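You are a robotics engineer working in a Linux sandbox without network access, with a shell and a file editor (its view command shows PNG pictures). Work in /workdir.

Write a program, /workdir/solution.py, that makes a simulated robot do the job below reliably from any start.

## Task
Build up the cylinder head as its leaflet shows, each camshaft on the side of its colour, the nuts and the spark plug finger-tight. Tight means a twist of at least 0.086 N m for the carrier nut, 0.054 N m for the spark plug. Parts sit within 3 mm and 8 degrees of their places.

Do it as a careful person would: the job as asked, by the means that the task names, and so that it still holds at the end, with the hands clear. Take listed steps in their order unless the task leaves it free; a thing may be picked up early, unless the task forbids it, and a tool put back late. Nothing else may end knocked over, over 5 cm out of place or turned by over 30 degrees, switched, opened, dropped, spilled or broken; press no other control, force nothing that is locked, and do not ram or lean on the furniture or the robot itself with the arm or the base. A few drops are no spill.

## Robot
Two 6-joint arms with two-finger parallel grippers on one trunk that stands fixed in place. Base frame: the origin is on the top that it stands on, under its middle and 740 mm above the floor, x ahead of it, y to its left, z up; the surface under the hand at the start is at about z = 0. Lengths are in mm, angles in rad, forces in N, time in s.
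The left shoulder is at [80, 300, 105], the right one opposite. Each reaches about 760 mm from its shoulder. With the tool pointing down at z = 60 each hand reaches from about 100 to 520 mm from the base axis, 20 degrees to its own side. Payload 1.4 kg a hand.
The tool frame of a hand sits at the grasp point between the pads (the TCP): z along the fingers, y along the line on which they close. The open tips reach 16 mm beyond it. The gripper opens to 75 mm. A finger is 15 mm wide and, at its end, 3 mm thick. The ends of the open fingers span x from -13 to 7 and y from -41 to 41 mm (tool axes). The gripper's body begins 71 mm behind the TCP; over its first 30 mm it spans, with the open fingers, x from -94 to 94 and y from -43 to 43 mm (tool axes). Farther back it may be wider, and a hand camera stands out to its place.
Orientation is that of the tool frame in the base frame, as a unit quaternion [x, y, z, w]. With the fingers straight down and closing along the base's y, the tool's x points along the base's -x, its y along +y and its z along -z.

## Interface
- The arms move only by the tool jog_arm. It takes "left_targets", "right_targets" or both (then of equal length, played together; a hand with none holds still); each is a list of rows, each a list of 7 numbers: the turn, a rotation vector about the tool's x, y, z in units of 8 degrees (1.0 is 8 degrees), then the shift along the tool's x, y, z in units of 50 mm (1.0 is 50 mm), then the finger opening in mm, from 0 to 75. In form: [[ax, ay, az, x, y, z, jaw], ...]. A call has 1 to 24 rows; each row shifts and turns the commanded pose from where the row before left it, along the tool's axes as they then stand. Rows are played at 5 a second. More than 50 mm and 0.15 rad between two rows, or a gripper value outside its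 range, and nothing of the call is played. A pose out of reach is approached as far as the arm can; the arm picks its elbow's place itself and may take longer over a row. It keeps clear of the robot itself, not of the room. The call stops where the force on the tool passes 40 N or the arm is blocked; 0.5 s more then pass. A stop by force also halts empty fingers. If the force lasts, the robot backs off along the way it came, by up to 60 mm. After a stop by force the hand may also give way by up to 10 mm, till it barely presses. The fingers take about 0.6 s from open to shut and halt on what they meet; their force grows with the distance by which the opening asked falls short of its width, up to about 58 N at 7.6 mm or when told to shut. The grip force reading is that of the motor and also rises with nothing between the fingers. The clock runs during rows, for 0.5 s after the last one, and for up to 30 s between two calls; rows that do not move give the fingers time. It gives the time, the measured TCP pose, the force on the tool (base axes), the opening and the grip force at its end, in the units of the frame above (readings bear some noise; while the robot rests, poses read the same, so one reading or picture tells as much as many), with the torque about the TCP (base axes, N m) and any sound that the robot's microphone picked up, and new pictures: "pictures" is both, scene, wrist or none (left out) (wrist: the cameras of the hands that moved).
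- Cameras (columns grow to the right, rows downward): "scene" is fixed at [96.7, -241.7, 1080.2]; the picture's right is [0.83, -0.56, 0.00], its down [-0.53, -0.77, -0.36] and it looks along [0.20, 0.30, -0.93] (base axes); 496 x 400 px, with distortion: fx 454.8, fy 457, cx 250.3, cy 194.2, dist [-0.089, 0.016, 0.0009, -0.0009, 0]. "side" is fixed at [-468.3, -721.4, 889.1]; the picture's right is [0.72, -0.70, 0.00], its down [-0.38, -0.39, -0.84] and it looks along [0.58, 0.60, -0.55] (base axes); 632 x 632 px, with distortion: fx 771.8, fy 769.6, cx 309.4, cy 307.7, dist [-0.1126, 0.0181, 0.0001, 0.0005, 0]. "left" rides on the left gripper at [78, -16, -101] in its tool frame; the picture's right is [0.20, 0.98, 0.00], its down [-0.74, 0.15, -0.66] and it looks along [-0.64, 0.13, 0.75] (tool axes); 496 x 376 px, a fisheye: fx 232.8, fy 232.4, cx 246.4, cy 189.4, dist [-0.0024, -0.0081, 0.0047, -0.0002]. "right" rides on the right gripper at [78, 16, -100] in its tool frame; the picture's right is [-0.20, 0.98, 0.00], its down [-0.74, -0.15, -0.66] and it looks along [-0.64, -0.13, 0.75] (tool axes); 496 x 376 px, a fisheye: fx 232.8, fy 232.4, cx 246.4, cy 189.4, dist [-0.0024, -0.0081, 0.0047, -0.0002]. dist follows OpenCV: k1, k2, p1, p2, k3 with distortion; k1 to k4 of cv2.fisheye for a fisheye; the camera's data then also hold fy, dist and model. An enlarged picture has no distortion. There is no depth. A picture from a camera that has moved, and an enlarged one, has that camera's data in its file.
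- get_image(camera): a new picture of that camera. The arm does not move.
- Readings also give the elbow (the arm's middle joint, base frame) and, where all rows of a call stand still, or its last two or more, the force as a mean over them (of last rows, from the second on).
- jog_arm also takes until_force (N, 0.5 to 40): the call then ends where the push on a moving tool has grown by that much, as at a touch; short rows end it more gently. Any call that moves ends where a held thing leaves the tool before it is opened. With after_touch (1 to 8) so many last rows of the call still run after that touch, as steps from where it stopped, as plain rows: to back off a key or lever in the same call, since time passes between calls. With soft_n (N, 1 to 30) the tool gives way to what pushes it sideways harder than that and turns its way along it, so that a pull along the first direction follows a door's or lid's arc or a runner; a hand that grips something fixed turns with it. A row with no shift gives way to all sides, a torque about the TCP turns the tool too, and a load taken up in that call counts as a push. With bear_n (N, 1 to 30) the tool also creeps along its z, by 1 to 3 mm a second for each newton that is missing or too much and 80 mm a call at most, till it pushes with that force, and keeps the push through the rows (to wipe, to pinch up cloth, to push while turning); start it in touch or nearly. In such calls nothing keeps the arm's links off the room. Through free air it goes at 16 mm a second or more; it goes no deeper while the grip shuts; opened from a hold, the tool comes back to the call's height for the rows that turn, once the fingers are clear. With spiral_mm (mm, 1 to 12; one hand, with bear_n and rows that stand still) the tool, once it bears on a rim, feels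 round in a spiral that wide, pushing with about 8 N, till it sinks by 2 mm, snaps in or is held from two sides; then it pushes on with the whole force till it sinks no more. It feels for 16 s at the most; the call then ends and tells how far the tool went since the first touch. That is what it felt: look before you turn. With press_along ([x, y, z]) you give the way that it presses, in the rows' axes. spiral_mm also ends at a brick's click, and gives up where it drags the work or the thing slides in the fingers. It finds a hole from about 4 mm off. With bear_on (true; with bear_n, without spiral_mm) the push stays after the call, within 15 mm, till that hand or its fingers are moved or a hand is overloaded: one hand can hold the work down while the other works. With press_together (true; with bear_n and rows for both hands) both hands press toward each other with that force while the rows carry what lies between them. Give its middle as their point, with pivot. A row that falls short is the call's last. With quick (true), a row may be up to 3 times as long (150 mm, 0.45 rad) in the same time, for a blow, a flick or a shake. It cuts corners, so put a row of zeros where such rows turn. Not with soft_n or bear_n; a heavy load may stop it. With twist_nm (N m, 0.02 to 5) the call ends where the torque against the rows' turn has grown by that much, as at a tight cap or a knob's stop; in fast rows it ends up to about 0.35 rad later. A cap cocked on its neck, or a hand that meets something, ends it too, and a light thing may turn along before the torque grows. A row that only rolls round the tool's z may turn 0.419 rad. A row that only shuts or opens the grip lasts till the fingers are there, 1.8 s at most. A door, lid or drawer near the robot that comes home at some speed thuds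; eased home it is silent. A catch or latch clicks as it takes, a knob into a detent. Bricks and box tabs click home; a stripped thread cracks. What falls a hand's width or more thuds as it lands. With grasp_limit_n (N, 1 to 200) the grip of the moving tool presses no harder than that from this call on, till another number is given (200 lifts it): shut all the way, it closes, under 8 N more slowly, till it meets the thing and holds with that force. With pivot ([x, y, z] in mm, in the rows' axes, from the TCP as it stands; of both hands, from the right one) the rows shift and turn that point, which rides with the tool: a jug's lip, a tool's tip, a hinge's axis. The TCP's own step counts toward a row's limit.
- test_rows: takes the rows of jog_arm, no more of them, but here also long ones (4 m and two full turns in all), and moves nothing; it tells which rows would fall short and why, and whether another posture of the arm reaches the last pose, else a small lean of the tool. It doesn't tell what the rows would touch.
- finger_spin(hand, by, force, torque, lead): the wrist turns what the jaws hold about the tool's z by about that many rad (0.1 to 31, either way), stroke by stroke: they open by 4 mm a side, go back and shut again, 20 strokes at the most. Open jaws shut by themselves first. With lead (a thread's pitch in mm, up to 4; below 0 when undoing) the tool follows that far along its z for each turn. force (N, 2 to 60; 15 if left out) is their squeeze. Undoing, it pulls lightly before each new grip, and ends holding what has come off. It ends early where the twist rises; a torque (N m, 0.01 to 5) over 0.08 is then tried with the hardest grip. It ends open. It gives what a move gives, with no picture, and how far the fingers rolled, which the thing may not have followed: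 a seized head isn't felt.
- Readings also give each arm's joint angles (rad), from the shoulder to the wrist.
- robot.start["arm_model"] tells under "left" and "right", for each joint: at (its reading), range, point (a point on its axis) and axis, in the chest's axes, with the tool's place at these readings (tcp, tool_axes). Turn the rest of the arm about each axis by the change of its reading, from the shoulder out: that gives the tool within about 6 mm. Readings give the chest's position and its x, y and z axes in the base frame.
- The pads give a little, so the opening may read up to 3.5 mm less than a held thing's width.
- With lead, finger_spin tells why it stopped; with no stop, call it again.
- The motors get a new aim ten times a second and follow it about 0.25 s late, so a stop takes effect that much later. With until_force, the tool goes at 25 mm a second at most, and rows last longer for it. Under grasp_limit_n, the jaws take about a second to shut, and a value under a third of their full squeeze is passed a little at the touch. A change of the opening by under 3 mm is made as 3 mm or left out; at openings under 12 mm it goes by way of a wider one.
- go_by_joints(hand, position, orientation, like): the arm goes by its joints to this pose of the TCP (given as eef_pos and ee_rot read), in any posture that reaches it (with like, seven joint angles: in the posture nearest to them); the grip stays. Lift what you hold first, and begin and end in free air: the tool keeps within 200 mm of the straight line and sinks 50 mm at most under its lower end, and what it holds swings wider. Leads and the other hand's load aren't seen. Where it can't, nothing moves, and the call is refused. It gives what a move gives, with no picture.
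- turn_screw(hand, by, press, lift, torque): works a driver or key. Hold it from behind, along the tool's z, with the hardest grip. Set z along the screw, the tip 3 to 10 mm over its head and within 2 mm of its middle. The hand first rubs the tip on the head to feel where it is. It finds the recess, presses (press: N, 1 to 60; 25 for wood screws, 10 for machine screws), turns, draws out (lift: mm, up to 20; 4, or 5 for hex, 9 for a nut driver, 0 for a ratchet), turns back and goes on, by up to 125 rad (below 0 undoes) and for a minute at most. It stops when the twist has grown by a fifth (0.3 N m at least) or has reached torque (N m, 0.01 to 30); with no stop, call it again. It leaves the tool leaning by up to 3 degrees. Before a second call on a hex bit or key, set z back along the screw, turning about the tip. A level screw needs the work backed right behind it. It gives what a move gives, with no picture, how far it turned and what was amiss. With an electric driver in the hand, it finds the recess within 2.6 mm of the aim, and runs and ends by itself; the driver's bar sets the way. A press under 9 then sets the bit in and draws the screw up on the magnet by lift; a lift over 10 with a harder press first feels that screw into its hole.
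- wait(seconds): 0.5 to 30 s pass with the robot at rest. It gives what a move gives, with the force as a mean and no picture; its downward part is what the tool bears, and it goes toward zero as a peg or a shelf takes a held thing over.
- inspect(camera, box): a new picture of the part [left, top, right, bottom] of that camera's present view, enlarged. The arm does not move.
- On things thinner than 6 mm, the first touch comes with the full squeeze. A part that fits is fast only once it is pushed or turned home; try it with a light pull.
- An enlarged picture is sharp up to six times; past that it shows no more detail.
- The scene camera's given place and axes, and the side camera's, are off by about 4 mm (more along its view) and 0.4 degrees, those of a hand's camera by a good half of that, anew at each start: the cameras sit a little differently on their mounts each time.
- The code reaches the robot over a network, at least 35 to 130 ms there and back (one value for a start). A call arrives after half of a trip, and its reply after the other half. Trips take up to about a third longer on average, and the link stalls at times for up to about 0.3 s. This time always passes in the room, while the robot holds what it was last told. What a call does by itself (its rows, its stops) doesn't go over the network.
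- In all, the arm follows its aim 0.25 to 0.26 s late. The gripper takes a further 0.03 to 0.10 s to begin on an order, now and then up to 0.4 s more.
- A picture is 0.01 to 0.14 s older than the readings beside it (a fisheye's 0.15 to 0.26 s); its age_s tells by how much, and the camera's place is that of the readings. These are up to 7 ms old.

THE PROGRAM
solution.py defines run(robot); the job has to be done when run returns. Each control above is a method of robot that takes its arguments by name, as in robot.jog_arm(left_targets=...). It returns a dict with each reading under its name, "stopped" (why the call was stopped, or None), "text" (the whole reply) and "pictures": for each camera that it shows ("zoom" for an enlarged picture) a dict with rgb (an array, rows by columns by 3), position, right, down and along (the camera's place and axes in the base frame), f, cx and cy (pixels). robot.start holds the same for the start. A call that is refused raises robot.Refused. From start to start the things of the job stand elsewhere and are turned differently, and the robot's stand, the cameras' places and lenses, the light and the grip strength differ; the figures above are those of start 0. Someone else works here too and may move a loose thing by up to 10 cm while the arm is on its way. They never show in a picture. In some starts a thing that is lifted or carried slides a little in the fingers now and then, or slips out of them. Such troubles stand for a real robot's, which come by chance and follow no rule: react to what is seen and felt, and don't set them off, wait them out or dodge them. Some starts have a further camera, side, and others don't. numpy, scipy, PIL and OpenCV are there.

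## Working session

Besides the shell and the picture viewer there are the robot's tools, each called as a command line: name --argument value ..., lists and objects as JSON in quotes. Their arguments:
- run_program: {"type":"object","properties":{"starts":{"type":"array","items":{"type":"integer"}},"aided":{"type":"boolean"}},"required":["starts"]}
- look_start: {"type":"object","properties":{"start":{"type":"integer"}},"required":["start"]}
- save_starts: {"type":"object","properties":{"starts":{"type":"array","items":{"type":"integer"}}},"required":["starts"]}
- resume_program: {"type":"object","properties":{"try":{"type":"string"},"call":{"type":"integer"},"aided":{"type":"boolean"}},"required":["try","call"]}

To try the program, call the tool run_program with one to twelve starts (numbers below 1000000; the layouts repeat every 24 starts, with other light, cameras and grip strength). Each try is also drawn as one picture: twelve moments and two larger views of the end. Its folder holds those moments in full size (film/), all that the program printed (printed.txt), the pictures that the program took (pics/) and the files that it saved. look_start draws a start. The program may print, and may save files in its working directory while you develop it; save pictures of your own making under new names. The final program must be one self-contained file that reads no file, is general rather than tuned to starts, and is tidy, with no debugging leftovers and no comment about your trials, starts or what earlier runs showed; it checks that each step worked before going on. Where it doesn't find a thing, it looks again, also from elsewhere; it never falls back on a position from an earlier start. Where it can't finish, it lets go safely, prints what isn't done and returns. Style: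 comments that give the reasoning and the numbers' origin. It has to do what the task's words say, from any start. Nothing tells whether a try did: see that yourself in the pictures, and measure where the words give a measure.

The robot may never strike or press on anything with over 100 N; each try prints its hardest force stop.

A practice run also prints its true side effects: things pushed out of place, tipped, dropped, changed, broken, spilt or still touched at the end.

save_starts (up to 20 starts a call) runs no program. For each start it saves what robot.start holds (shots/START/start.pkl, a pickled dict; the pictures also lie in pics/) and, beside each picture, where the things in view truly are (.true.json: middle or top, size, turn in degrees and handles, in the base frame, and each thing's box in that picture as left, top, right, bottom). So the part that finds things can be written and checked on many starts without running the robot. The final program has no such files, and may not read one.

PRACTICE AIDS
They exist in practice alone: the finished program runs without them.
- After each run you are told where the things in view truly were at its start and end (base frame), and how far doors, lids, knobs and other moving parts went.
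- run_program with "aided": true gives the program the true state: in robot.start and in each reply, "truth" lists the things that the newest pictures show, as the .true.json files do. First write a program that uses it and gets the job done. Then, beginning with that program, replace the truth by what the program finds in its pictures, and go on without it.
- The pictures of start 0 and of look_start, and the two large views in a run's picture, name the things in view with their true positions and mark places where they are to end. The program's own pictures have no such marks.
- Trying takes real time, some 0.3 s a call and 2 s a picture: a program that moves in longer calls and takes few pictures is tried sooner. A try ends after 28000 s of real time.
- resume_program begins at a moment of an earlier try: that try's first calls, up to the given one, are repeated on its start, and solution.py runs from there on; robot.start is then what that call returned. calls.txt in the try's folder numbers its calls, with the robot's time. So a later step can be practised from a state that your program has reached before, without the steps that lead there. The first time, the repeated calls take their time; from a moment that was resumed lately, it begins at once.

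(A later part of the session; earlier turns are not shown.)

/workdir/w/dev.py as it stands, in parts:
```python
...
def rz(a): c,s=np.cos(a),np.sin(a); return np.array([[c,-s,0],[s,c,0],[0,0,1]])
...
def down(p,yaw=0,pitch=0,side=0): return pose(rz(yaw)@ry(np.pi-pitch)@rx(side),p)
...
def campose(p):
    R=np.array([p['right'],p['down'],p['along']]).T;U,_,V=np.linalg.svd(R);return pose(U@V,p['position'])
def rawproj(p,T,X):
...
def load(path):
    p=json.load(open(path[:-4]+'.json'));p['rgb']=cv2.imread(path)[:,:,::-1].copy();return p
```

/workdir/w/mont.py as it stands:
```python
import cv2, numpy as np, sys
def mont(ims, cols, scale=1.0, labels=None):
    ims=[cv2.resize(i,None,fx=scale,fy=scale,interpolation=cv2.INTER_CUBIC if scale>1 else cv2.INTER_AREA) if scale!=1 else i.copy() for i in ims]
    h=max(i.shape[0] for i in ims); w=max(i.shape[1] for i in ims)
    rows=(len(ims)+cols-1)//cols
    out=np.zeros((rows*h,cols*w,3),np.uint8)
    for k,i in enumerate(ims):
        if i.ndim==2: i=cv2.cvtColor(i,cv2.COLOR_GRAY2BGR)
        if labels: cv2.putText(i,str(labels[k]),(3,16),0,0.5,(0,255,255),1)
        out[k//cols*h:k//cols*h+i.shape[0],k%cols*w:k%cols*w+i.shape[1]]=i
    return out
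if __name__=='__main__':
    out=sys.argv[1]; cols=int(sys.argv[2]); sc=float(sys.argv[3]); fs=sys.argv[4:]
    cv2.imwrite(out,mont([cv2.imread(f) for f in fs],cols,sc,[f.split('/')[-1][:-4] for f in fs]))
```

View /workdir/w/m.png

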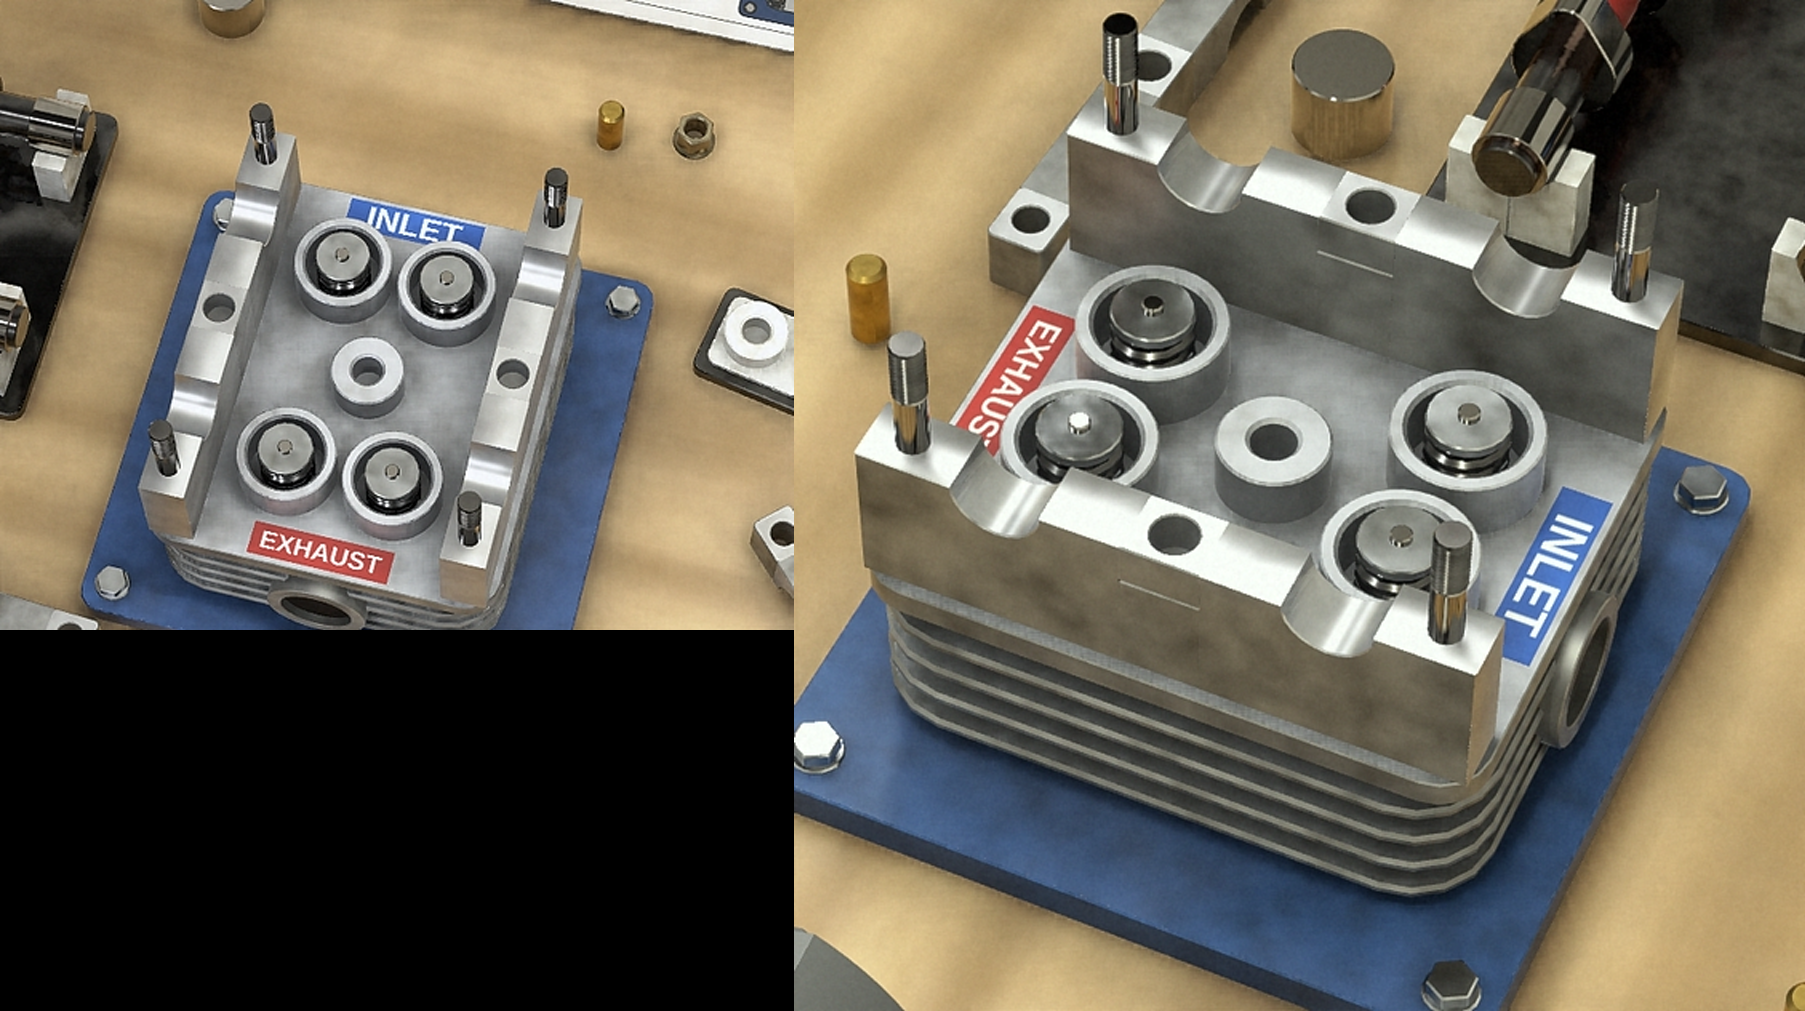

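```bash
cd /workdir; cat > w/tri.py <<'E'
from dev import *
a=load(glob.glob('/workdir/runs/005*/pics/001_zoom.png')[0]);b=load(glob.glob('/workdir/runs/005*/pics/003_zoom.png')[0])
def ray(p,uv):
    T=campose(p);d=T[:3,:3]@[(uv[0]-p['cx'])/p['f'],(uv[1]-p['cy'])/p['f'],1];return T[:3,3],d/np.linalg.norm(d)
def tri(rs):
    A=sum(np.eye(3)-np.outer(d,d) for o,d in rs);B=sum((np.eye(3)-np.outer(d,d))@o for o,d in rs);X=np.linalg.solve(A,B)
    return X,[np.cross(d,X-o) for o,d in rs][0]
P={'plug':((367,369),(1273,440)),'dowL':((218,307),(1371,206)),'dowR':((513,373),(1174,535)),
'studFL':((260,113),(1638,196)),'studFR':((556,178),(1452,539)),'studNL':((160,430),(1120,25)),'studNR':((469,502),(906,347)),
'vFL':((341,254),(1469,413)),'vFR':((446,277),(1400,535)),'vNL':((284,447),(1153,302)),'vNR':((392,470),(1079,421)),
'ringFL':((342,263),(1468,431)),'ringNL':((286,455),(1152,322)),
'boltFR':((623,298),(1452,982)),'boltFL':((228,210),(1703,485)),
'wallNRo':((488,575),(856,452)),'wallFRo':((582,203),(1482,672)),'wallNLi':((184,502),(1068,135)),'labelI_R':((487,228),(1528,667)),'labelI_L':((352,198),(1612,503)),'labE_L':((256,521),(1076,321)),'labE_Lo':((246,553),(1035,307)),'wallNRi':((442,566),(889,399))}
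X={}
for k,(u,v) in P.items():
    x,e=tri([ray(a,(np.array(u)+.5)/1.6-.5),ray(b,(np.array(v)-[794,0]+.5)/1.6-.5)]);X[k]=x;print(k,x,np.linalg.norm(e).round(1))
c=(X['dowL']+X['dowR'])/2;d=X['studFL']+X['studFR']-X['studNL']-X['studNR'];yaw=np.arctan2(d[1],d[0]);print(c,np.degrees(yaw))
for k in X: print(k,rz(-yaw)@(X[k]-[c[0],c[1],0]))
E
cd w; python3 tri.py
```

```text
plug [357.85  79.11  68.02] 6.4
dowL [357.77 131.64  92.6 ] 6.5
dowR [358.02  26.79  92.45] 6.4
studFL [419.16 131.48 122.84] 6.2
studFR [419.51  26.91 122.26] 6.3
studNL [296.31 131.54 123.64] 6.2
studNR [296.51  27.11 122.35] 6.0
vFL [396.05  98.47  75.25] 6.6
vFR [396.04  60.01  75.44] 6.5
vNL [319.25  98.55  75.88] 6.7
vNR [319.69  60.03  75.82] 6.4
ringFL [395.88  98.46  68.93] 6.9
ringNL [319.07  98.18  69.47] 6.8
boltFR [435.66   1.55   7.97] 7.0
boltFL [435.36 156.25   8.54] 7.0
wallNRo [285.71  18.74  91.3 ] 7.6
wallFRo [429.37  19.7   91.38] 7.9
wallNLi [285.94 123.64  91.48] 7.1
labelI_R [429.16  53.28  54.69] 7.1
labelI_L [428.93 103.93  54.96] 7.0
labE_L [297.69 103.7   54.91] 6.3
labE_Lo [286.29 104.52  53.27] 6.8
wallNRi [285.22  34.55  91.65] 7.9
[357.89  79.22  92.53] -0.06007667201004945
plug [-0.04 -0.11 68.02]
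dowL [-0.18 52.43 92.6 ]
dowR [  0.18 -52.43  92.45]
studFL [ 61.21  52.32 122.84]
studFR [ 61.67 -52.24 122.26]
studNL [-61.63  52.26 123.64]
studNR [-61.33 -52.17 122.35]
vFL [38.13 19.29 75.25]
vFR [ 38.17 -19.17  75.44]
vNL [-38.66  19.29  75.88]
vNR [-38.19 -19.22  75.82]
ringFL [37.97 19.28 68.93]
ringNL [-38.84  18.93  69.47]
boltFR [ 77.85 -77.58   7.97]
boltFL [77.39 77.11  8.54]
wallNRo [-72.12 -60.56  91.3 ]
wallFRo [ 71.53 -59.44  91.38]
wallNLi [-72.    44.35  91.48]
labelI_R [ 71.3  -25.86  54.69]
labelI_L [71.01 24.78 54.96]
labE_L [-60.23  24.41  54.91]
labE_Lo [-71.63  25.23  53.27]
wallNRi [-72.63 -44.74  91.65]
```

```bash
mkdir -p /workdir/src; cd /workdir/src; cat > 00_head.py <<'E'
"""Build up the cylinder head."""
import cv2
import numpy as np
from scipy.spatial import ConvexHull
from scipy.spatial.transform import Rotation

E
cat > 10_geometry.py <<'E'

# ---------------------------------------------------------------------------
# Geometry. Poses are 4 x 4 matrices, lengths mm, angles rad.
# ---------------------------------------------------------------------------
DEG = np.pi / 180
EX, EY, EZ = np.eye(3)


def pose(rot=None, pos=(0, 0, 0)):
    T = np.eye(4)
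    if rot is not None:
        T[:3, :3] = rot
    T[:3, 3] = pos
    return T


def shift(x=0.0, y=0.0, z=0.0):
    return pose(None, (x, y, z))


def rot_x(a):
    c, s = np.cos(a), np.sin(a)
    return np.array([[1, 0, 0, 0], [0, c, -s, 0], [0, s, c, 0], [0, 0, 0, 1.0]])


def rot_y(a):
    c, s = np.cos(a), np.sin(a)
    return np.array([[c, 0, s, 0], [0, 1, 0, 0], [-s, 0, c, 0], [0, 0, 0, 1.0]])


def rot_z(a):
    c, s = np.cos(a), np.sin(a)
    return np.array([[c, -s, 0, 0], [s, c, 0, 0], [0, 0, 1, 0], [0, 0, 0, 1.0]])


def inv(T):
    return pose(T[:3, :3].T, -T[:3, :3].T @ T[:3, 3])


def apply(T, points):
    return np.asarray(points, float) @ T[:3, :3].T + T[:3, 3]


def from_step(step):
    """Pose of a step given as (shift, rotation vector)."""
    return pose(cv2.Rodrigues(np.array(step[3:], float))[0], step[:3])


def to_step(T):
    return np.r_[T[:3, 3], Rotation.from_matrix(T[:3, :3]).as_rotvec()]


def norm(v):
    return np.linalg.norm(v, axis=-1)


def unit(v):
    v = np.asarray(v, float)
    return v / (norm(v)[..., None] + 1e-12)


def wrap(a, period=2 * np.pi):
    return (a + period / 2) % period - period / 2


def angle_between(a, b):
    return np.arctan2(norm(np.cross(a, b)), np.dot(a, b))


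def turn_onto(a, b):
    """The least turn that takes direction a to direction b."""
    return from_step(np.r_[0, 0, 0, unit(np.cross(a, b)) * angle_between(a, b)])


def heading(T):
    return np.arctan2(T[1, 0], T[0, 0])

E
cat > 20_shape.py <<'E'

# ---------------------------------------------------------------------------
# Shapes: the edges that a camera sees of a thing, and convex solids that
# serve both to hide edges and to keep the hand clear of it.
# ---------------------------------------------------------------------------
class Solid:
    """The convex hull of some corners."""

    def __init__(self, corners):
        self.corners = np.asarray(corners, float)
        planes = np.unique(ConvexHull(self.corners).equations.round(6), axis=0)
        self.normals, self.offsets = planes[:, :3], planes[:, 3]

    def distance(self, points):
        """How far points lie outside (a lower bound beyond corners); < 0 inside."""
        return (points @ self.normals.T + self.offsets).max(axis=1)

    def hides(self, eye, points, grow):
        """Whether the solid, grown by so much, stands between eye and points."""
        start = self.normals @ eye + self.offsets - grow
        slope = (points - eye) @ self.normals.T
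        at = -start / np.where(np.abs(slope) < 1e-9, 1e-9, slope)
        enter = np.where(slope < 0, at, 0).max(axis=1)
        leave = np.where(slope >= 0, at, 1).min(axis=1)
        return np.maximum(enter, 0) < np.minimum(leave, 1)


class Shape:
    """Edge samples (points with tangents), round walls and solids of one thing."""

    def __init__(self, spacing):
        self.spacing = spacing
        self.points, self.tangents = np.zeros((0, 3)), np.zeros((0, 3))
        self.walls, self.solids = [], []

    def _add(self, points, tangents):
        self.points = np.vstack([self.points, points])
        self.tangents = np.vstack([self.tangents, np.broadcast_to(tangents, points.shape)])

    def _fractions(self, length, least=1):
        n = max(least, int(round(round(length, 0) / self.spacing)))
        return (np.arange(n)[:, None] + 0.5) / n

    def line(self, *corners):
        for a, b in zip(np.array(corners[:-1], float), np.array(corners[1:], float)):
            self._add(a + (b - a) * self._fractions(norm(b - a)), unit(b - a))

    def arc(self, T, radius, start=0.0, end=2 * np.pi):
        """Part of a circle round the z axis of T."""
        a = start + (end - start) * self._fractions(radius * (end - start), 4)
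        x, y = T[:3, 0], T[:3, 1]
        self._add(T[:3, 3] + radius * (np.cos(a) * x + np.sin(a) * y), np.cos(a) * y - np.sin(a) * x)

    def box(self, low, high):
        self.solids.append(Solid([(x, y, z) for x in (low[0], high[0]) for y in (low[1], high[1])
                                  for z in (low[2], high[2])]))

    def prism(self, T, radius, z0, z1, sides=12):
        a = np.arange(sides) * 2 * np.pi / sides
        self.solids.append(Solid(apply(T, [(radius * np.cos(t), radius * np.sin(t), z)
                                           for t in a for z in (z0, z1)])))

    def cylinder(self, T, radius, z0, z1, rims=(True, True)):
        """A cylinder round the z axis of T: its rims, its outline and its solid."""
        for z, shown in zip((z0, z1), rims):
            if shown:
                self.arc(T @ shift(z=z), radius)
        heights = z0 + (z1 - z0) * self._fractions(z1 - z0)
        self.walls.append((T[:3, 3] + heights * T[:3, 2], T[:3, 2], radius))
        self.prism(T, radius, z0, z1, 16)

    def edges(self, eye):
        """The samples that can be seen from eye, given in the shape's own frame."""
        points, tangents = [self.points], [self.tangents]
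        for middles, axis, radius in self.walls:
            out = eye - middles[0]
            out -= axis * (out @ axis)
            if norm(out) > 1.5 * radius:
                c = radius / norm(out)
                across = np.sqrt(1 - c * c) * np.cross(axis, unit(out))
                for side in (-1, 1):
                    points.append(middles + radius * (c * unit(out) + side * across))
                    tangents.append(np.broadcast_to(axis, middles.shape))
        points, tangents = np.vstack(points), np.vstack(tangents)
        seen = ~self.hides(eye, points, -0.25)
        return points[seen], tangents[seen]

    def hides(self, eye, points, grow):
        hidden = np.zeros(len(points), bool)
        for solid in self.solids:
            hidden |= solid.hides(eye, points, grow)
        return hidden

    def distance(self, points):
        return np.min([solid.distance(points) for solid in self.solids], axis=0)

    @property
    def corners(self):
        return np.vstack([solid.corners for solid in self.solids])

E
cat > 30_view.py <<'E'

# ---------------------------------------------------------------------------
# Pictures, and fitting shapes to their edges.
# ---------------------------------------------------------------------------
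def camera_pose(picture):
    axes = np.array([picture["right"], picture["down"], picture["along"]], float).T
    u, _, vt = np.linalg.svd(axes)
    return pose(u @ vt, picture["position"])


class View:
    """An enlarged picture (a pinhole view) and the best known pose of its camera."""
    DIRECTIONS = 12

    def __init__(self, picture, camera, screens=()):
        self.rgb = np.asarray(picture["rgb"])
        self.f = float(picture["f"])
        self.centre = np.array([picture["cx"], picture["cy"]], float)
        self.size = np.array(self.rgb.shape[1::-1])
        self.camera = camera
        self.screens = list(screens)          # (shape, pose) of what may stand in the way
        # The root evens out the contrast of edges in shadow and in light.
        tone = cv2.GaussianBlur(np.sqrt(self.rgb.astype(np.float32) * 255), (0, 0), 0.7)
        self.gx = cv2.Scharr(tone, cv2.CV_32F, 1, 0, scale=1 / 32)
        self.gy = cv2.Scharr(tone, cv2.CV_32F, 0, 1, scale=1 / 32)
        self._maps = {}

    def project(self, points):
        local = apply(inv(self.camera), points)
        return self.centre + self.f * local[..., :2] / np.maximum(local[..., 2:], 1e-3)

    def inside(self, pixels, margin=2):
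        return ((pixels >= margin) & (pixels <= self.size - 1 - margin)).all(axis=-1)

    def ray(self, pixels):
        xy = (np.asarray(pixels, float) - self.centre) / self.f
        return unit(np.concatenate([xy, np.ones_like(xy[..., :1])], axis=-1)) @ self.camera[:3, :3].T

    def on_plane(self, pixels, z):
        eye, ray = self.camera[:3, 3], self.ray(pixels)
        return eye + ray * (z - eye[2]) / np.minimum(ray[..., 2:], -1e-3)

    def scale(self, point):
        """Pixels to the millimetre at a point."""
        return self.f / max(apply(inv(self.camera), point)[2], 1e-3)

    def unhidden(self, points, grow=1.0):
        seen = np.ones(len(points), bool)
        for shape, T in self.screens:
            back = inv(T)
            seen &= ~shape.hides(apply(back, self.camera[:3, 3]), apply(back, points), grow)
        return seen

    def outline(self, shape, T):
        """A shape's visible edge samples: own points, pixels, and normals in the picture."""
        points, tangents = shape.edges(apply(inv(T), self.camera[:3, 3]))
        world = apply(T, points)
        pixels = self.project(world)
        along = unit(self.project(world + 0.1 * tangents @ T[:3, :3].T) - pixels)
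        keep = self.inside(pixels)
        keep[keep] = self.unhidden(world[keep])
        return points[keep], pixels[keep], along[keep, ::-1] * (1, -1)

    def _slopes(self, pixels):
        flat = pixels.reshape(len(pixels), -1, 2).astype(np.float32)
        return [cv2.remap(g, flat, None, cv2.INTER_LINEAR).reshape(*pixels.shape[:-1], 3)
                for g in (self.gx, self.gy)]

    def nearest_edges(self, pixels, normals, reach):
        """For each sample the offset of the best edge along its normal, and its strength (0..1)."""
        steps = np.arange(-reach - 0.5, reach + 0.75, 0.5)
        tangents = normals[:, ::-1] * (-1, 1)
        grid = (pixels[:, None, None] + steps[:, None, None] * normals[:, None, None]
                + np.array([-1.5, 0, 1.5])[:, None] * tangents[:, None, None])
        gx, gy = (g.mean(axis=2) for g in self._slopes(grid))
        across = norm(gx * normals[:, None, :1] + gy * normals[:, None, 1:])
        along = norm(gx * tangents[:, None, :1] + gy * tangents[:, None, 1:])
        before, at, after = across[:, :-2], across[:, 1:-1], across[:, 2:]
        # An edge counts by how far its slope across outweighs twice its slope along;
        # the grain of the pictures reaches about 2.
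        clear = np.maximum(at - 2 * along[:, 1:-1] - 1.5, 0)
        strength = np.where((at >= before) & (at > after), clear / (clear + 4), 0)
        best = np.argmax(strength * np.exp(-0.5 * (steps[1:-1] / (0.7 * reach)) ** 2), axis=1)
        i = np.arange(len(best)), best
        bend = np.minimum(before[i] - 2 * at[i] + after[i], -1e-6)
        return steps[1:-1][best] + np.clip(0.25 * (before[i] - after[i]) / bend, -0.5, 0.5), strength[i]

    def support(self, shape, T, within=0.3):
        """The share of a shape's visible samples with an edge within so many mm, and their count."""
        _, pixels, normals = self.outline(shape, T)
        if len(pixels) < 8:
            return 0.0, len(pixels)
        reach = max(1.0, round(2 * within * self.scale(T[:3, 3])) / 2)
        _, strength = self.nearest_edges(pixels, normals, reach)
        return float(np.minimum(strength / 0.4, 1).mean()), len(pixels)

    def edge_maps(self, spread):
        """For each direction, how much better an edge of it is near a pixel than is usual there."""
        if spread not in self._maps:
            maps = []
            xx, xy, yy = ((a * b).sum(axis=2) for a, b in
                          ((self.gx, self.gx), (self.gx, self.gy), (self.gy, self.gy)))
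            disc = cv2.getStructuringElement(cv2.MORPH_ELLIPSE, (2 * spread + 1,) * 2)
            for k in range(self.DIRECTIONS):
                c, s = np.cos(k * np.pi / self.DIRECTIONS), np.sin(k * np.pi / self.DIRECTIONS)
                across = np.maximum(c * c * xx + 2 * c * s * xy + s * s * yy, 0)
                clear = np.maximum(np.sqrt(across) - 2 * np.sqrt(np.maximum(xx + yy - across, 0)) - 1.5, 0)
                near = cv2.GaussianBlur(cv2.dilate(clear / (clear + 4), disc), (0, 0), 0.5 + spread / 2)
                maps.append(near - 0.7 * cv2.blur(near, (12 * spread + 9,) * 2))
            self._maps[spread] = np.array(maps)
        return self._maps[spread]

    def slide(self, shape, T, reach, spread):
        """How well the outline fits at each shift of up to reach pixels: an array, rows down."""
        _, pixels, normals = self.outline(shape, T)
        score = np.zeros((2 * reach + 1,) * 2, np.float32)
        maps = self.edge_maps(spread)
        kinds = np.round(np.arctan2(normals[:, 1], normals[:, 0]) * self.DIRECTIONS / np.pi).astype(int)
        for (x, y), kind in zip(np.round(pixels).astype(int), kinds % self.DIRECTIONS):
            x0, y0 = max(x - reach, 0), max(y - reach, 0)
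            part = maps[kind, y0:y + reach + 1, x0:x + reach + 1]
            x0, y0 = x0 - x + reach, y0 - y + reach
            score[y0:y0 + part.shape[0], x0:x0 + part.shape[1]] += part
        return score / max(len(pixels), 8)


def peaks(score, count, apart):
    """The best local maxima of a score map as (value, (x, y) from the map's middle)."""
    tops = np.argwhere(score >= cv2.dilate(score, np.ones((2 * apart + 1,) * 2, np.uint8)))
    values = score[tuple(tops.T)]
    return [(float(values[i]), tops[i, ::-1] - np.array(score.shape[::-1]) // 2)
            for i in np.argsort(-values)[:count]]


def fit(views, shape, T, spread, reaches, start=None):
    """Move a shape onto the edges in some views.

    T is where it is expected and spread how far off that may be (three shifts, three turns, in
    its own axes); reaches are the distances in mm over which edges are sought, round by round.
    Gives the pose and its information matrix from the pictures alone.
    """
    prior = np.diag(1 / np.square(spread))
    now = T if start is None else start
    information = np.zeros((6, 6))
    for reach in reaches:
        slopes, misses, weights, widths = [], [], [], []
        for view in views:
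            points, pixels, normals = view.outline(shape, now)
            if len(points) < 6:
                continue
            in_pixels = max(1.5, round(2 * reach * view.scale(now[:3, 3])) / 2)
            miss, strength = view.nearest_edges(pixels, normals, in_pixels)
            to_camera = inv(view.camera) @ now
            local = apply(to_camera, points)
            pull = np.c_[normals, -(normals * local[:, :2]).sum(axis=1) / local[:, 2]]
            pull = (pull * view.f / local[:, 2:]) @ to_camera[:3, :3]
            slopes.append(np.c_[pull, np.cross(points, pull)])
            misses.append(miss)
            weights.append(strength)
            widths.append(np.full(len(miss), max(0.5, in_pixels / 4)))
        if not slopes:
            break
        slopes, misses, weights, widths = map(np.concatenate, (slopes, misses, weights, widths))
        off, step = to_step(inv(T) @ now), np.zeros(6)
        for slack in (4, 2, 1, 1, 1):
            w = weights / (1 + ((misses - slopes @ step) / (slack * widths)) ** 2) ** 2 / (2 * widths) ** 2
            information = slopes.T @ (slopes * w[:, None])
            step = np.linalg.solve(information + prior, slopes.T @ (w * misses) - prior @ off)
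        now = now @ from_step(step)
    return now, information

E
cat > /workdir/build.sh <<'E'
#!/bin/bash
cd /workdir; cat src/*.py > w/sol.py
E
chmod +x /workdir/build.sh; /workdir/build.sh
cd /workdir/w; cat > viz.py <<'E'
import cv2, numpy as np
def draw(view,items,s=1.5,label=None):
    im=cv2.resize(view.rgb[:,:,::-1].copy(),None,fx=s,fy=s,interpolation=cv2.INTER_CUBIC)
    for k,(shape,T) in enumerate(items):
        _,px,n=view.outline(shape,T)
        if len(px)==0: continue
        m,st=view.nearest_edges(px,n,1.5)
        for p,q in zip(px,st):
            cv2.circle(im,tuple(np.round(((p+.5)*s-.5)*8).astype(int)),8,(0,255,0) if q>.25 else (255,0,255),-1,cv2.LINE_AA,3)
    if label is not None: cv2.putText(im,str(label),(3,16),0,0.5,(0,255,255),1)
    return im
E
cat > headfit.py <<'E'
from sol import *
import dev,glob,pickle,viz
from mont import mont
P0=dict(plate=88,pz=10,deck=60,wy=52,ww=8,wx=72,wz=97,sx=61,sz=128,sr=4,vx=38,vy=19,ro=17.5,ri=14,rz=74,bo=13,bi=5.5,bz=73,dr=5.2,sad=10.5,l0=60,l1=71.5,ly=25,vr=10,vz=78,px=88)
N={}
class S2(Shape):
    def _fractions(self,length,least=1):
        self.k=getattr(self,'k',0)+1
        if self.k not in N: N[self.k]=max(least,int(round(length/self.spacing)))
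        n=N[self.k];return (np.arange(n)[:,None]+.5)/n
def head(p,solids=True):
    p=type('P',(),p);s=S2(2.5)
    if not solids: s.box=lambda *a:None; s.prism=lambda *a:None
    s.box((-p.px,-p.plate,0),(p.px,p.plate,p.pz));s.box((-72,-62,0),(72,62,p.deck))
    for a in(-1,1):
        for z in (0,p.pz):
            s.line((a*p.px,-78,z),(a*p.px,78,z));s.line((-78,a*p.plate,z),(78,a*p.plate,z))
        s.line((a*p.l0,-p.ly,p.deck),(a*p.l0,p.ly,p.deck),(a*p.l1,p.ly,p.deck),(a*p.l1,-p.ly,p.deck),(a*p.l0,-p.ly,p.deck))
        y=a*p.wy;s.arc(shift(0,y,p.wz),p.dr);s.box((-p.wx,y-p.ww,p.deck),(p.wx,y+p.ww,p.wz-p.sad))
        for x0,x1 in((-p.wx,-p.vx-p.sad),(-p.vx+p.sad,p.vx-p.sad),(p.vx+p.sad,p.wx)):
            s.box((x0,y-p.ww,p.deck),(x1,y+p.ww,p.wz));s.line((x0,y-p.ww,p.wz),(x1,y-p.ww,p.wz),(x1,y+p.ww,p.wz),(x0,y+p.ww,p.wz),(x0,y-p.ww,p.wz))
        for b in(-1,1):
            s.cylinder(shift(b*p.sx,y),p.sr,p.wz,p.sz,(False,True))
            for c in(-1,1):
                s.arc(shift(b*p.vx,y+c*p.ww,p.wz)@rot_x(np.pi/2),p.sad,np.pi,2*np.pi)
            T=shift(b*p.vx,a*p.vy);s.cylinder(T,p.ro,p.deck,p.rz,(False,True));s.arc(T@shift(z=p.rz),p.ri)
            s.cylinder(T,p.vr,p.vz-3,p.vz,(False,True))
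    s.cylinder(np.eye(4),p.bo,p.deck,p.bz,(False,True));s.arc(shift(z=p.bz),p.bi)
    return s
def coarse(v,sh,T,reach,turns,dz):
    best=[]
    c=apply(T,(0,0,75));eye=v.camera[:3,3];d=unit(c-eye)
    for a in turns:
        for z in dz:
            T1=shift(*(c+d*z))@from_step(np.r_[0,0,0,d*a])@shift(*-c)@T
            for val,o in peaks(v.slide(sh,T1,reach,2),2,5):
                c1=apply(T1,(0,0,75));n=v.ray(v.project(c1)+o)
                best.append((val,shift(*(n*norm(c1-eye)+eye-c1))@T1))
    best.sort(key=lambda b:-b[0]);out=[]
    for val,T1 in best[:6]:
        T2,_=fit([v],sh,T1,[20,20,20,.1,.1,.1],[3,3,2,2,1.5,1,1,.6,.6]);out.append((v.support(sh,T2,.4)[0],T2))
    return max(out,key=lambda o:o[0])
if __name__=='__main__':
    fs=sorted(glob.glob('/workdir/runs/005*/pics/*zoom.png'))[:18]
    sh=head(P0);H=shift(358,79,0);V=[];Ts=[];ims=[]
    for f in fs:
        p=dev.load(f);v=View(p,camera_pose(p))
        sc,T=coarse(v,sh,H,int(25*v.scale(H[:3,3]+[0,0,70])),np.radians([-4,-2,0,2,4]),(-10,-5,0,5,10))
        print(f[-12:],round(sc,2),to_step(inv(H)@T)*[1,1,1,57,57,57]);V.append(v);Ts.append(T);ims.append(viz.draw(v,[(sh,T)],1,f[-12:-9]))
    pickle.dump((fs,Ts),open('hf.pkl','wb'));cv2.imwrite('m.png',mont([i[:500,:500] for i in ims],6,0.66))
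E
time python3 headfit.py
```

```text
001_zoom.png 0.89 [-7.51 -5.93 -1.72 -0.56  0.83  0.02]
002_zoom.png 0.75 [-8.6  -6.49  0.22 -0.61  0.68 -0.02]
003_zoom.png 0.67 [ 6.46 -0.72  4.99  0.18 -0.26  0.18]
004_zoom.png 0.71 [4.51 3.17 0.76 0.48 0.14 0.27]
009_zoom.png 0.76 [ 4.01 -1.4   2.82 -0.69  0.33 -3.45]
010_zoom.png 0.58 [ 4.61 -1.49  2.25 -0.66  0.24 -3.46]
013_zoom.png 0.77 [ 6.53  3.4   2.76  0.15 -0.05 -3.62]
014_zoom.png 0.67 [ 6.12  3.38  2.93  0.15 -0.08 -3.52]
018_zoom.png 0.64 [ 4.45  2.69  3.81 -0.71  0.37 -3.33]
019_zoom.png 0.5 [ 3.6   0.64  2.96 -1.36  0.97 -3.62]
022_zoom.png 0.64 [10.23 -0.48  3.02 -0.7  -1.32 -3.33]
023_zoom.png 0.7 [10.79 -3.23  1.88 -1.22 -1.47 -3.13]
027_zoom.png 0.66 [ 6.31  0.08  1.59  0.68 -0.09 -3.54]
028_zoom.png 0.71 [ 6.56  0.31  1.61  0.8  -0.15 -3.49]
032_zoom.png 0.79 [ 5.49 -4.1   2.48 -0.91  0.51 -3.41]
033_zoom.png 0.63 [ 6.12 -4.    2.44 -0.86  0.05 -3.44]
038_zoom.png 0.8 [ 8.83 -2.74  2.04 -0.62  0.62 -3.88]
039_zoom.png 0.6 [ 8.79 -3.33  1.69 -0.98  0.42 -3.61]
real	0m32.580s
user	0m31.442s
sys	0m1.006s
```

View /workdir/w/m.png

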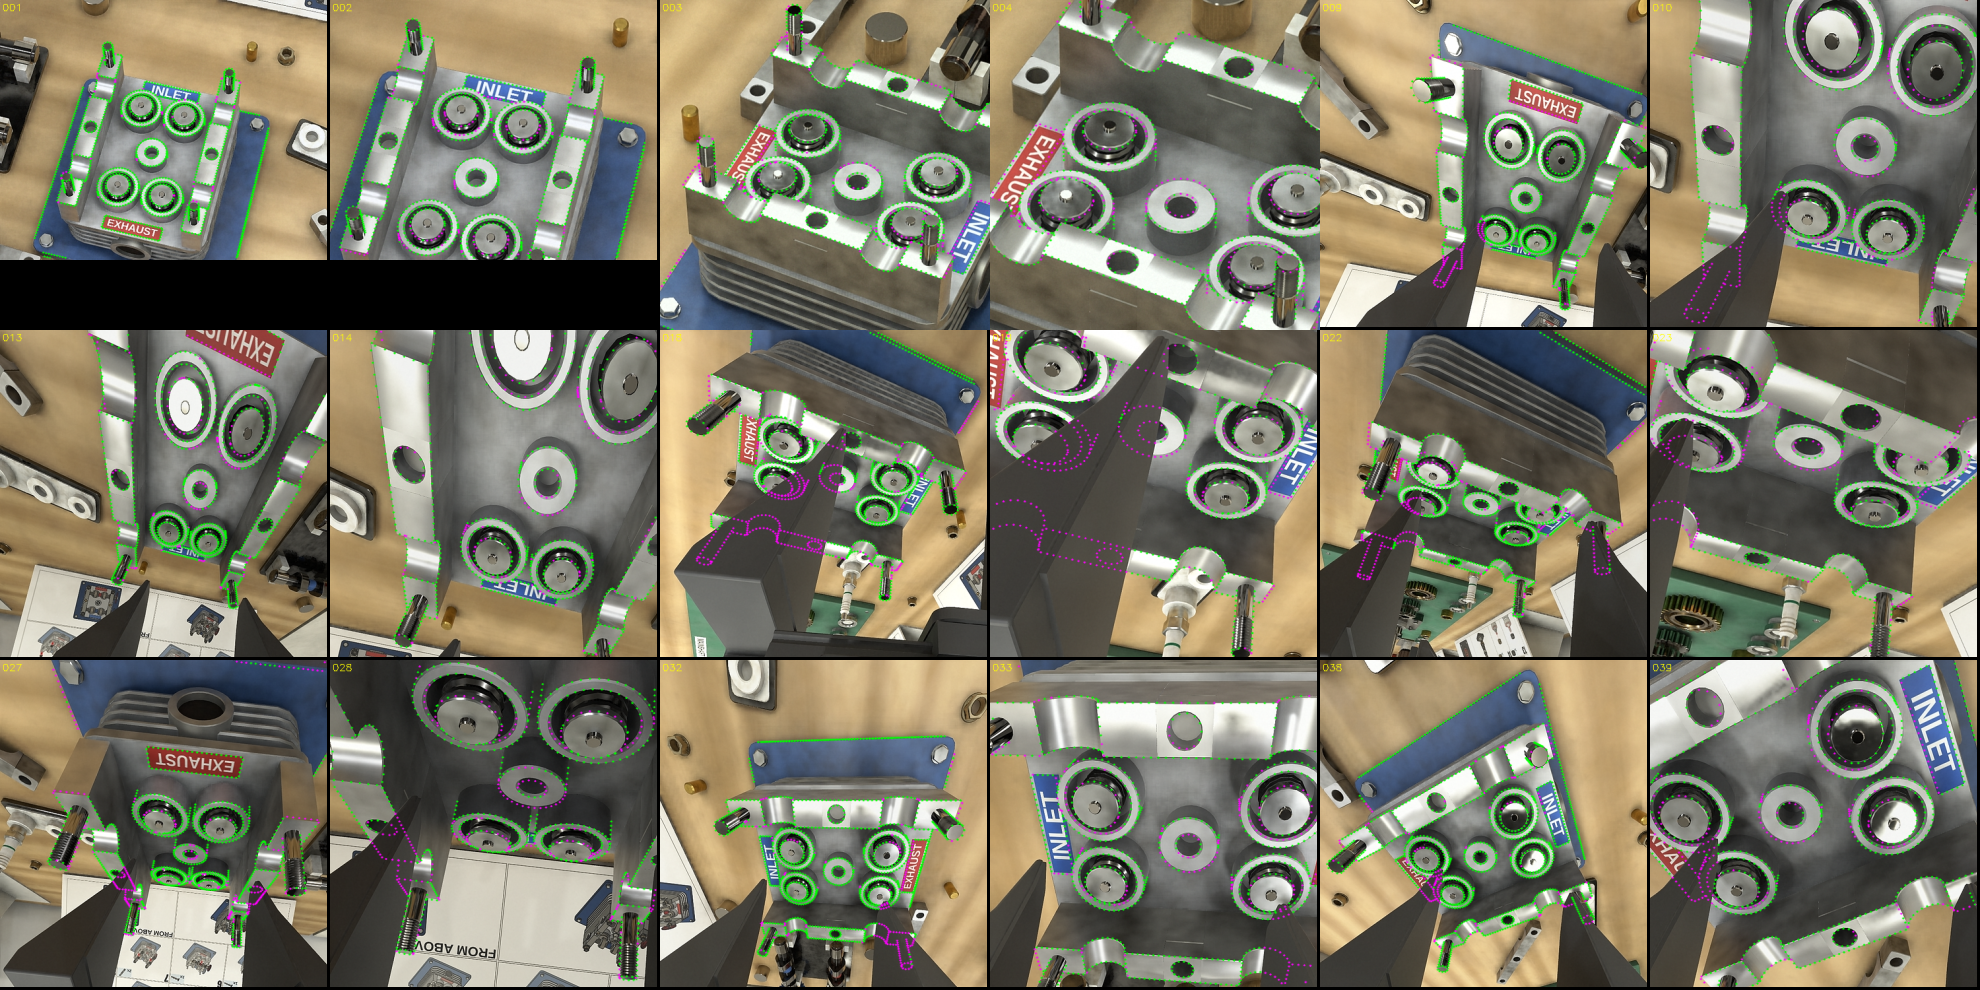

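```bash
cd /workdir/w; cat > ba.py <<'E'
from sol import *
class S2(Shape):
    N={};solid=True
    def __init__(s,sp,key): super().__init__(sp);s.key=key;s.k=0
    def _fractions(self,length,least=1):
        self.k+=1;k=(self.key,self.k)
        if k not in S2.N: S2.N[k]=max(least,int(round(length/self.spacing)))
        n=S2.N[k];return (np.arange(n)[:,None]+.5)/n
def alle(s,eye):
    so=s.solids;s.solids=[];r=s.edges(eye);s.solids=so;return r
def ba(build,P,free,V,Ts,reaches,spread=(20,20,20,.1,.1,.1),psig=3.0,verbose=True):
    P=dict(P);Ts=list(Ts);n=len(free);P00=dict(P)
    for reach in reaches:
        sh=build(P);shd=[build({**P,k:P[k]+.01}) for k in free]
        rows=[]
        for i,(v,T) in enumerate(zip(V,Ts)):
            eye=apply(inv(T),v.camera[:3,3]);pts,tg=alle(sh,eye);w=apply(T,pts);px=v.project(w)
            keep=~sh.hides(eye,pts,-.25)&v.inside(px)&v.unhidden(w)
            if keep.sum()<5: continue
            al=unit(v.project(w+.1*tg@T[:3,:3].T)-px);nr=(al[:,::-1]*(1,-1))[keep]
            ip=max(1.5,round(2*reach*v.scale(apply(T,pts[keep].mean(0))))/2)
            m,st=v.nearest_edges(px[keep],nr,ip)
            J=np.zeros((keep.sum(),n+6*len(V)))
            for j,s2 in enumerate(shd): J[:,j]=((v.project(apply(T,alle(s2,eye)[0][keep]))-px[keep])*nr).sum(1)/.01
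            for j in range(6):
                d=np.zeros(6);d[j]=1e-4;J[:,n+6*i+j]=((v.project(apply(T@from_step(d),pts[keep]))-px[keep])*nr).sum(1)/1e-4
            rows.append((J,m,st,np.full(len(m),max(.5,ip/4))))
        J,m,st,wd=[np.concatenate(x) for x in zip(*rows)]
        pr=np.diag(np.r_[np.full(n,1/psig**2),np.tile(1/np.square(spread),len(V))]);x=np.zeros(J.shape[1])
        for sl in(4,2,1,1,1):
            w=st/(1+((m-J@x)/(sl*wd))**2)**2/(2*wd)**2;A=J.T@(J*w[:,None])+pr;x=np.linalg.solve(A,J.T@(w*m))
        for j,k in enumerate(free): P[k]+=x[j]
        Ts=[T@from_step(x[n+6*i:n+6*i+6]) for i,T in enumerate(Ts)]
    sd=np.sqrt(np.diag(np.linalg.inv(A)))
    if verbose: print('  '.join(f'{k}={P[k]:.2f}({sd[j]:.2f})' for j,k in enumerate(free)), 'med',np.median(np.abs(m)).round(2))
    return P,Ts
E
cat > headfit2.py <<'E'
from headfit import *
from ba import ba
fs,Ts=pickle.load(open('hf.pkl','rb'));V=[View(dev.load(f),camera_pose(dev.load(f))) for f in fs]
P,Ts=ba(head,P0,[k for k in P0 if k not in('wy','wz')],V,Ts,[2,2,1.5,1.5,1,1,.6,.6,.4])
sh=head(P);H=shift(358,79,0)
for f,v,T in zip(fs,V,Ts): print(f[-12:],round(v.support(sh,T,.3)[0],2),to_step(inv(H)@T)*[1,1,1,57,57,57])
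cv2.imwrite('m.png',mont([viz.draw(V[i],[(sh,Ts[i])],1.3)[:650,:650] for i in (2,3,12,15,16,10)],3))
pickle.dump((fs,Ts,P),open('hf2.pkl','wb'))
E
time python3 headfit2.py
```

```text
plate=88.14(0.04)  pz=8.39(0.10)  deck=59.07(0.05)  ww=7.96(0.01)  wx=71.14(0.04)  sx=61.02(0.03)  sz=128.01(0.07)  sr=3.79(0.02)  vx=38.05(0.01)  vy=18.98(0.01)  ro=17.31(0.01)  ri=13.39(0.01)  rz=74.02(0.03)  bo=12.77(0.02)  bi=5.33(0.03)  bz=71.87(0.05)  dr=5.47(0.03)  sad=10.34(0.02)  l0=59.06(0.03)  l1=71.01(0.03)  ly=24.97(0.04)  vr=9.46(0.01)  vz=78.31(0.03)  px=88.05(0.05) med 0.33
001_zoom.png 0.94 [-7.21 -5.89 -1.01 -0.45  0.34 -0.05]
002_zoom.png 0.92 [-7.69 -6.21 -0.25 -0.47  0.36 -0.05]
003_zoom.png 0.91 [ 5.56  1.3   2.63  0.31 -0.11  0.2 ]
004_zoom.png 0.85 [ 5.54  1.47  2.46  0.35 -0.12  0.19]
009_zoom.png 0.86 [ 3.7  -1.53  2.78 -0.86  0.53 -3.66]
010_zoom.png 0.8 [ 3.93 -1.45  2.77 -0.86  0.34 -3.67]
013_zoom.png 0.91 [ 5.82  3.34  3.07  0.04  0.13 -3.68]
014_zoom.png 0.9 [ 5.79  3.35  3.09 -0.01  0.04 -3.72]
018_zoom.png 0.73 [ 3.8   2.58  3.81 -0.81  0.66 -3.44]
019_zoom.png 0.7 [ 3.82  2.32  3.75 -0.87  0.68 -3.46]
022_zoom.png 0.79 [ 9.93 -0.99  2.81 -0.82 -1.11 -3.4 ]
023_zoom.png 0.78 [ 9.95 -1.01  2.95 -0.89 -1.13 -3.39]
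027_zoom.png 0.81 [ 5.78  0.34  1.64  0.82  0.05 -3.48]
028_zoom.png 0.72 [ 6.12  0.33  1.6   0.79 -0.08 -3.52]
032_zoom.png 0.87 [ 5.85 -3.97  2.37 -0.84  0.37 -3.42]
033_zoom.png 0.85 [ 5.74 -3.84  2.38 -0.75  0.37 -3.39]
038_zoom.png 0.86 [ 9.08 -2.78  1.93 -0.61  0.53 -3.87]
039_zoom.png 0.83 [ 9.05 -3.33  1.83 -1.03  0.59 -3.82]
real	0m9.859s
user	0m11.359s
sys	0m0.239s
```

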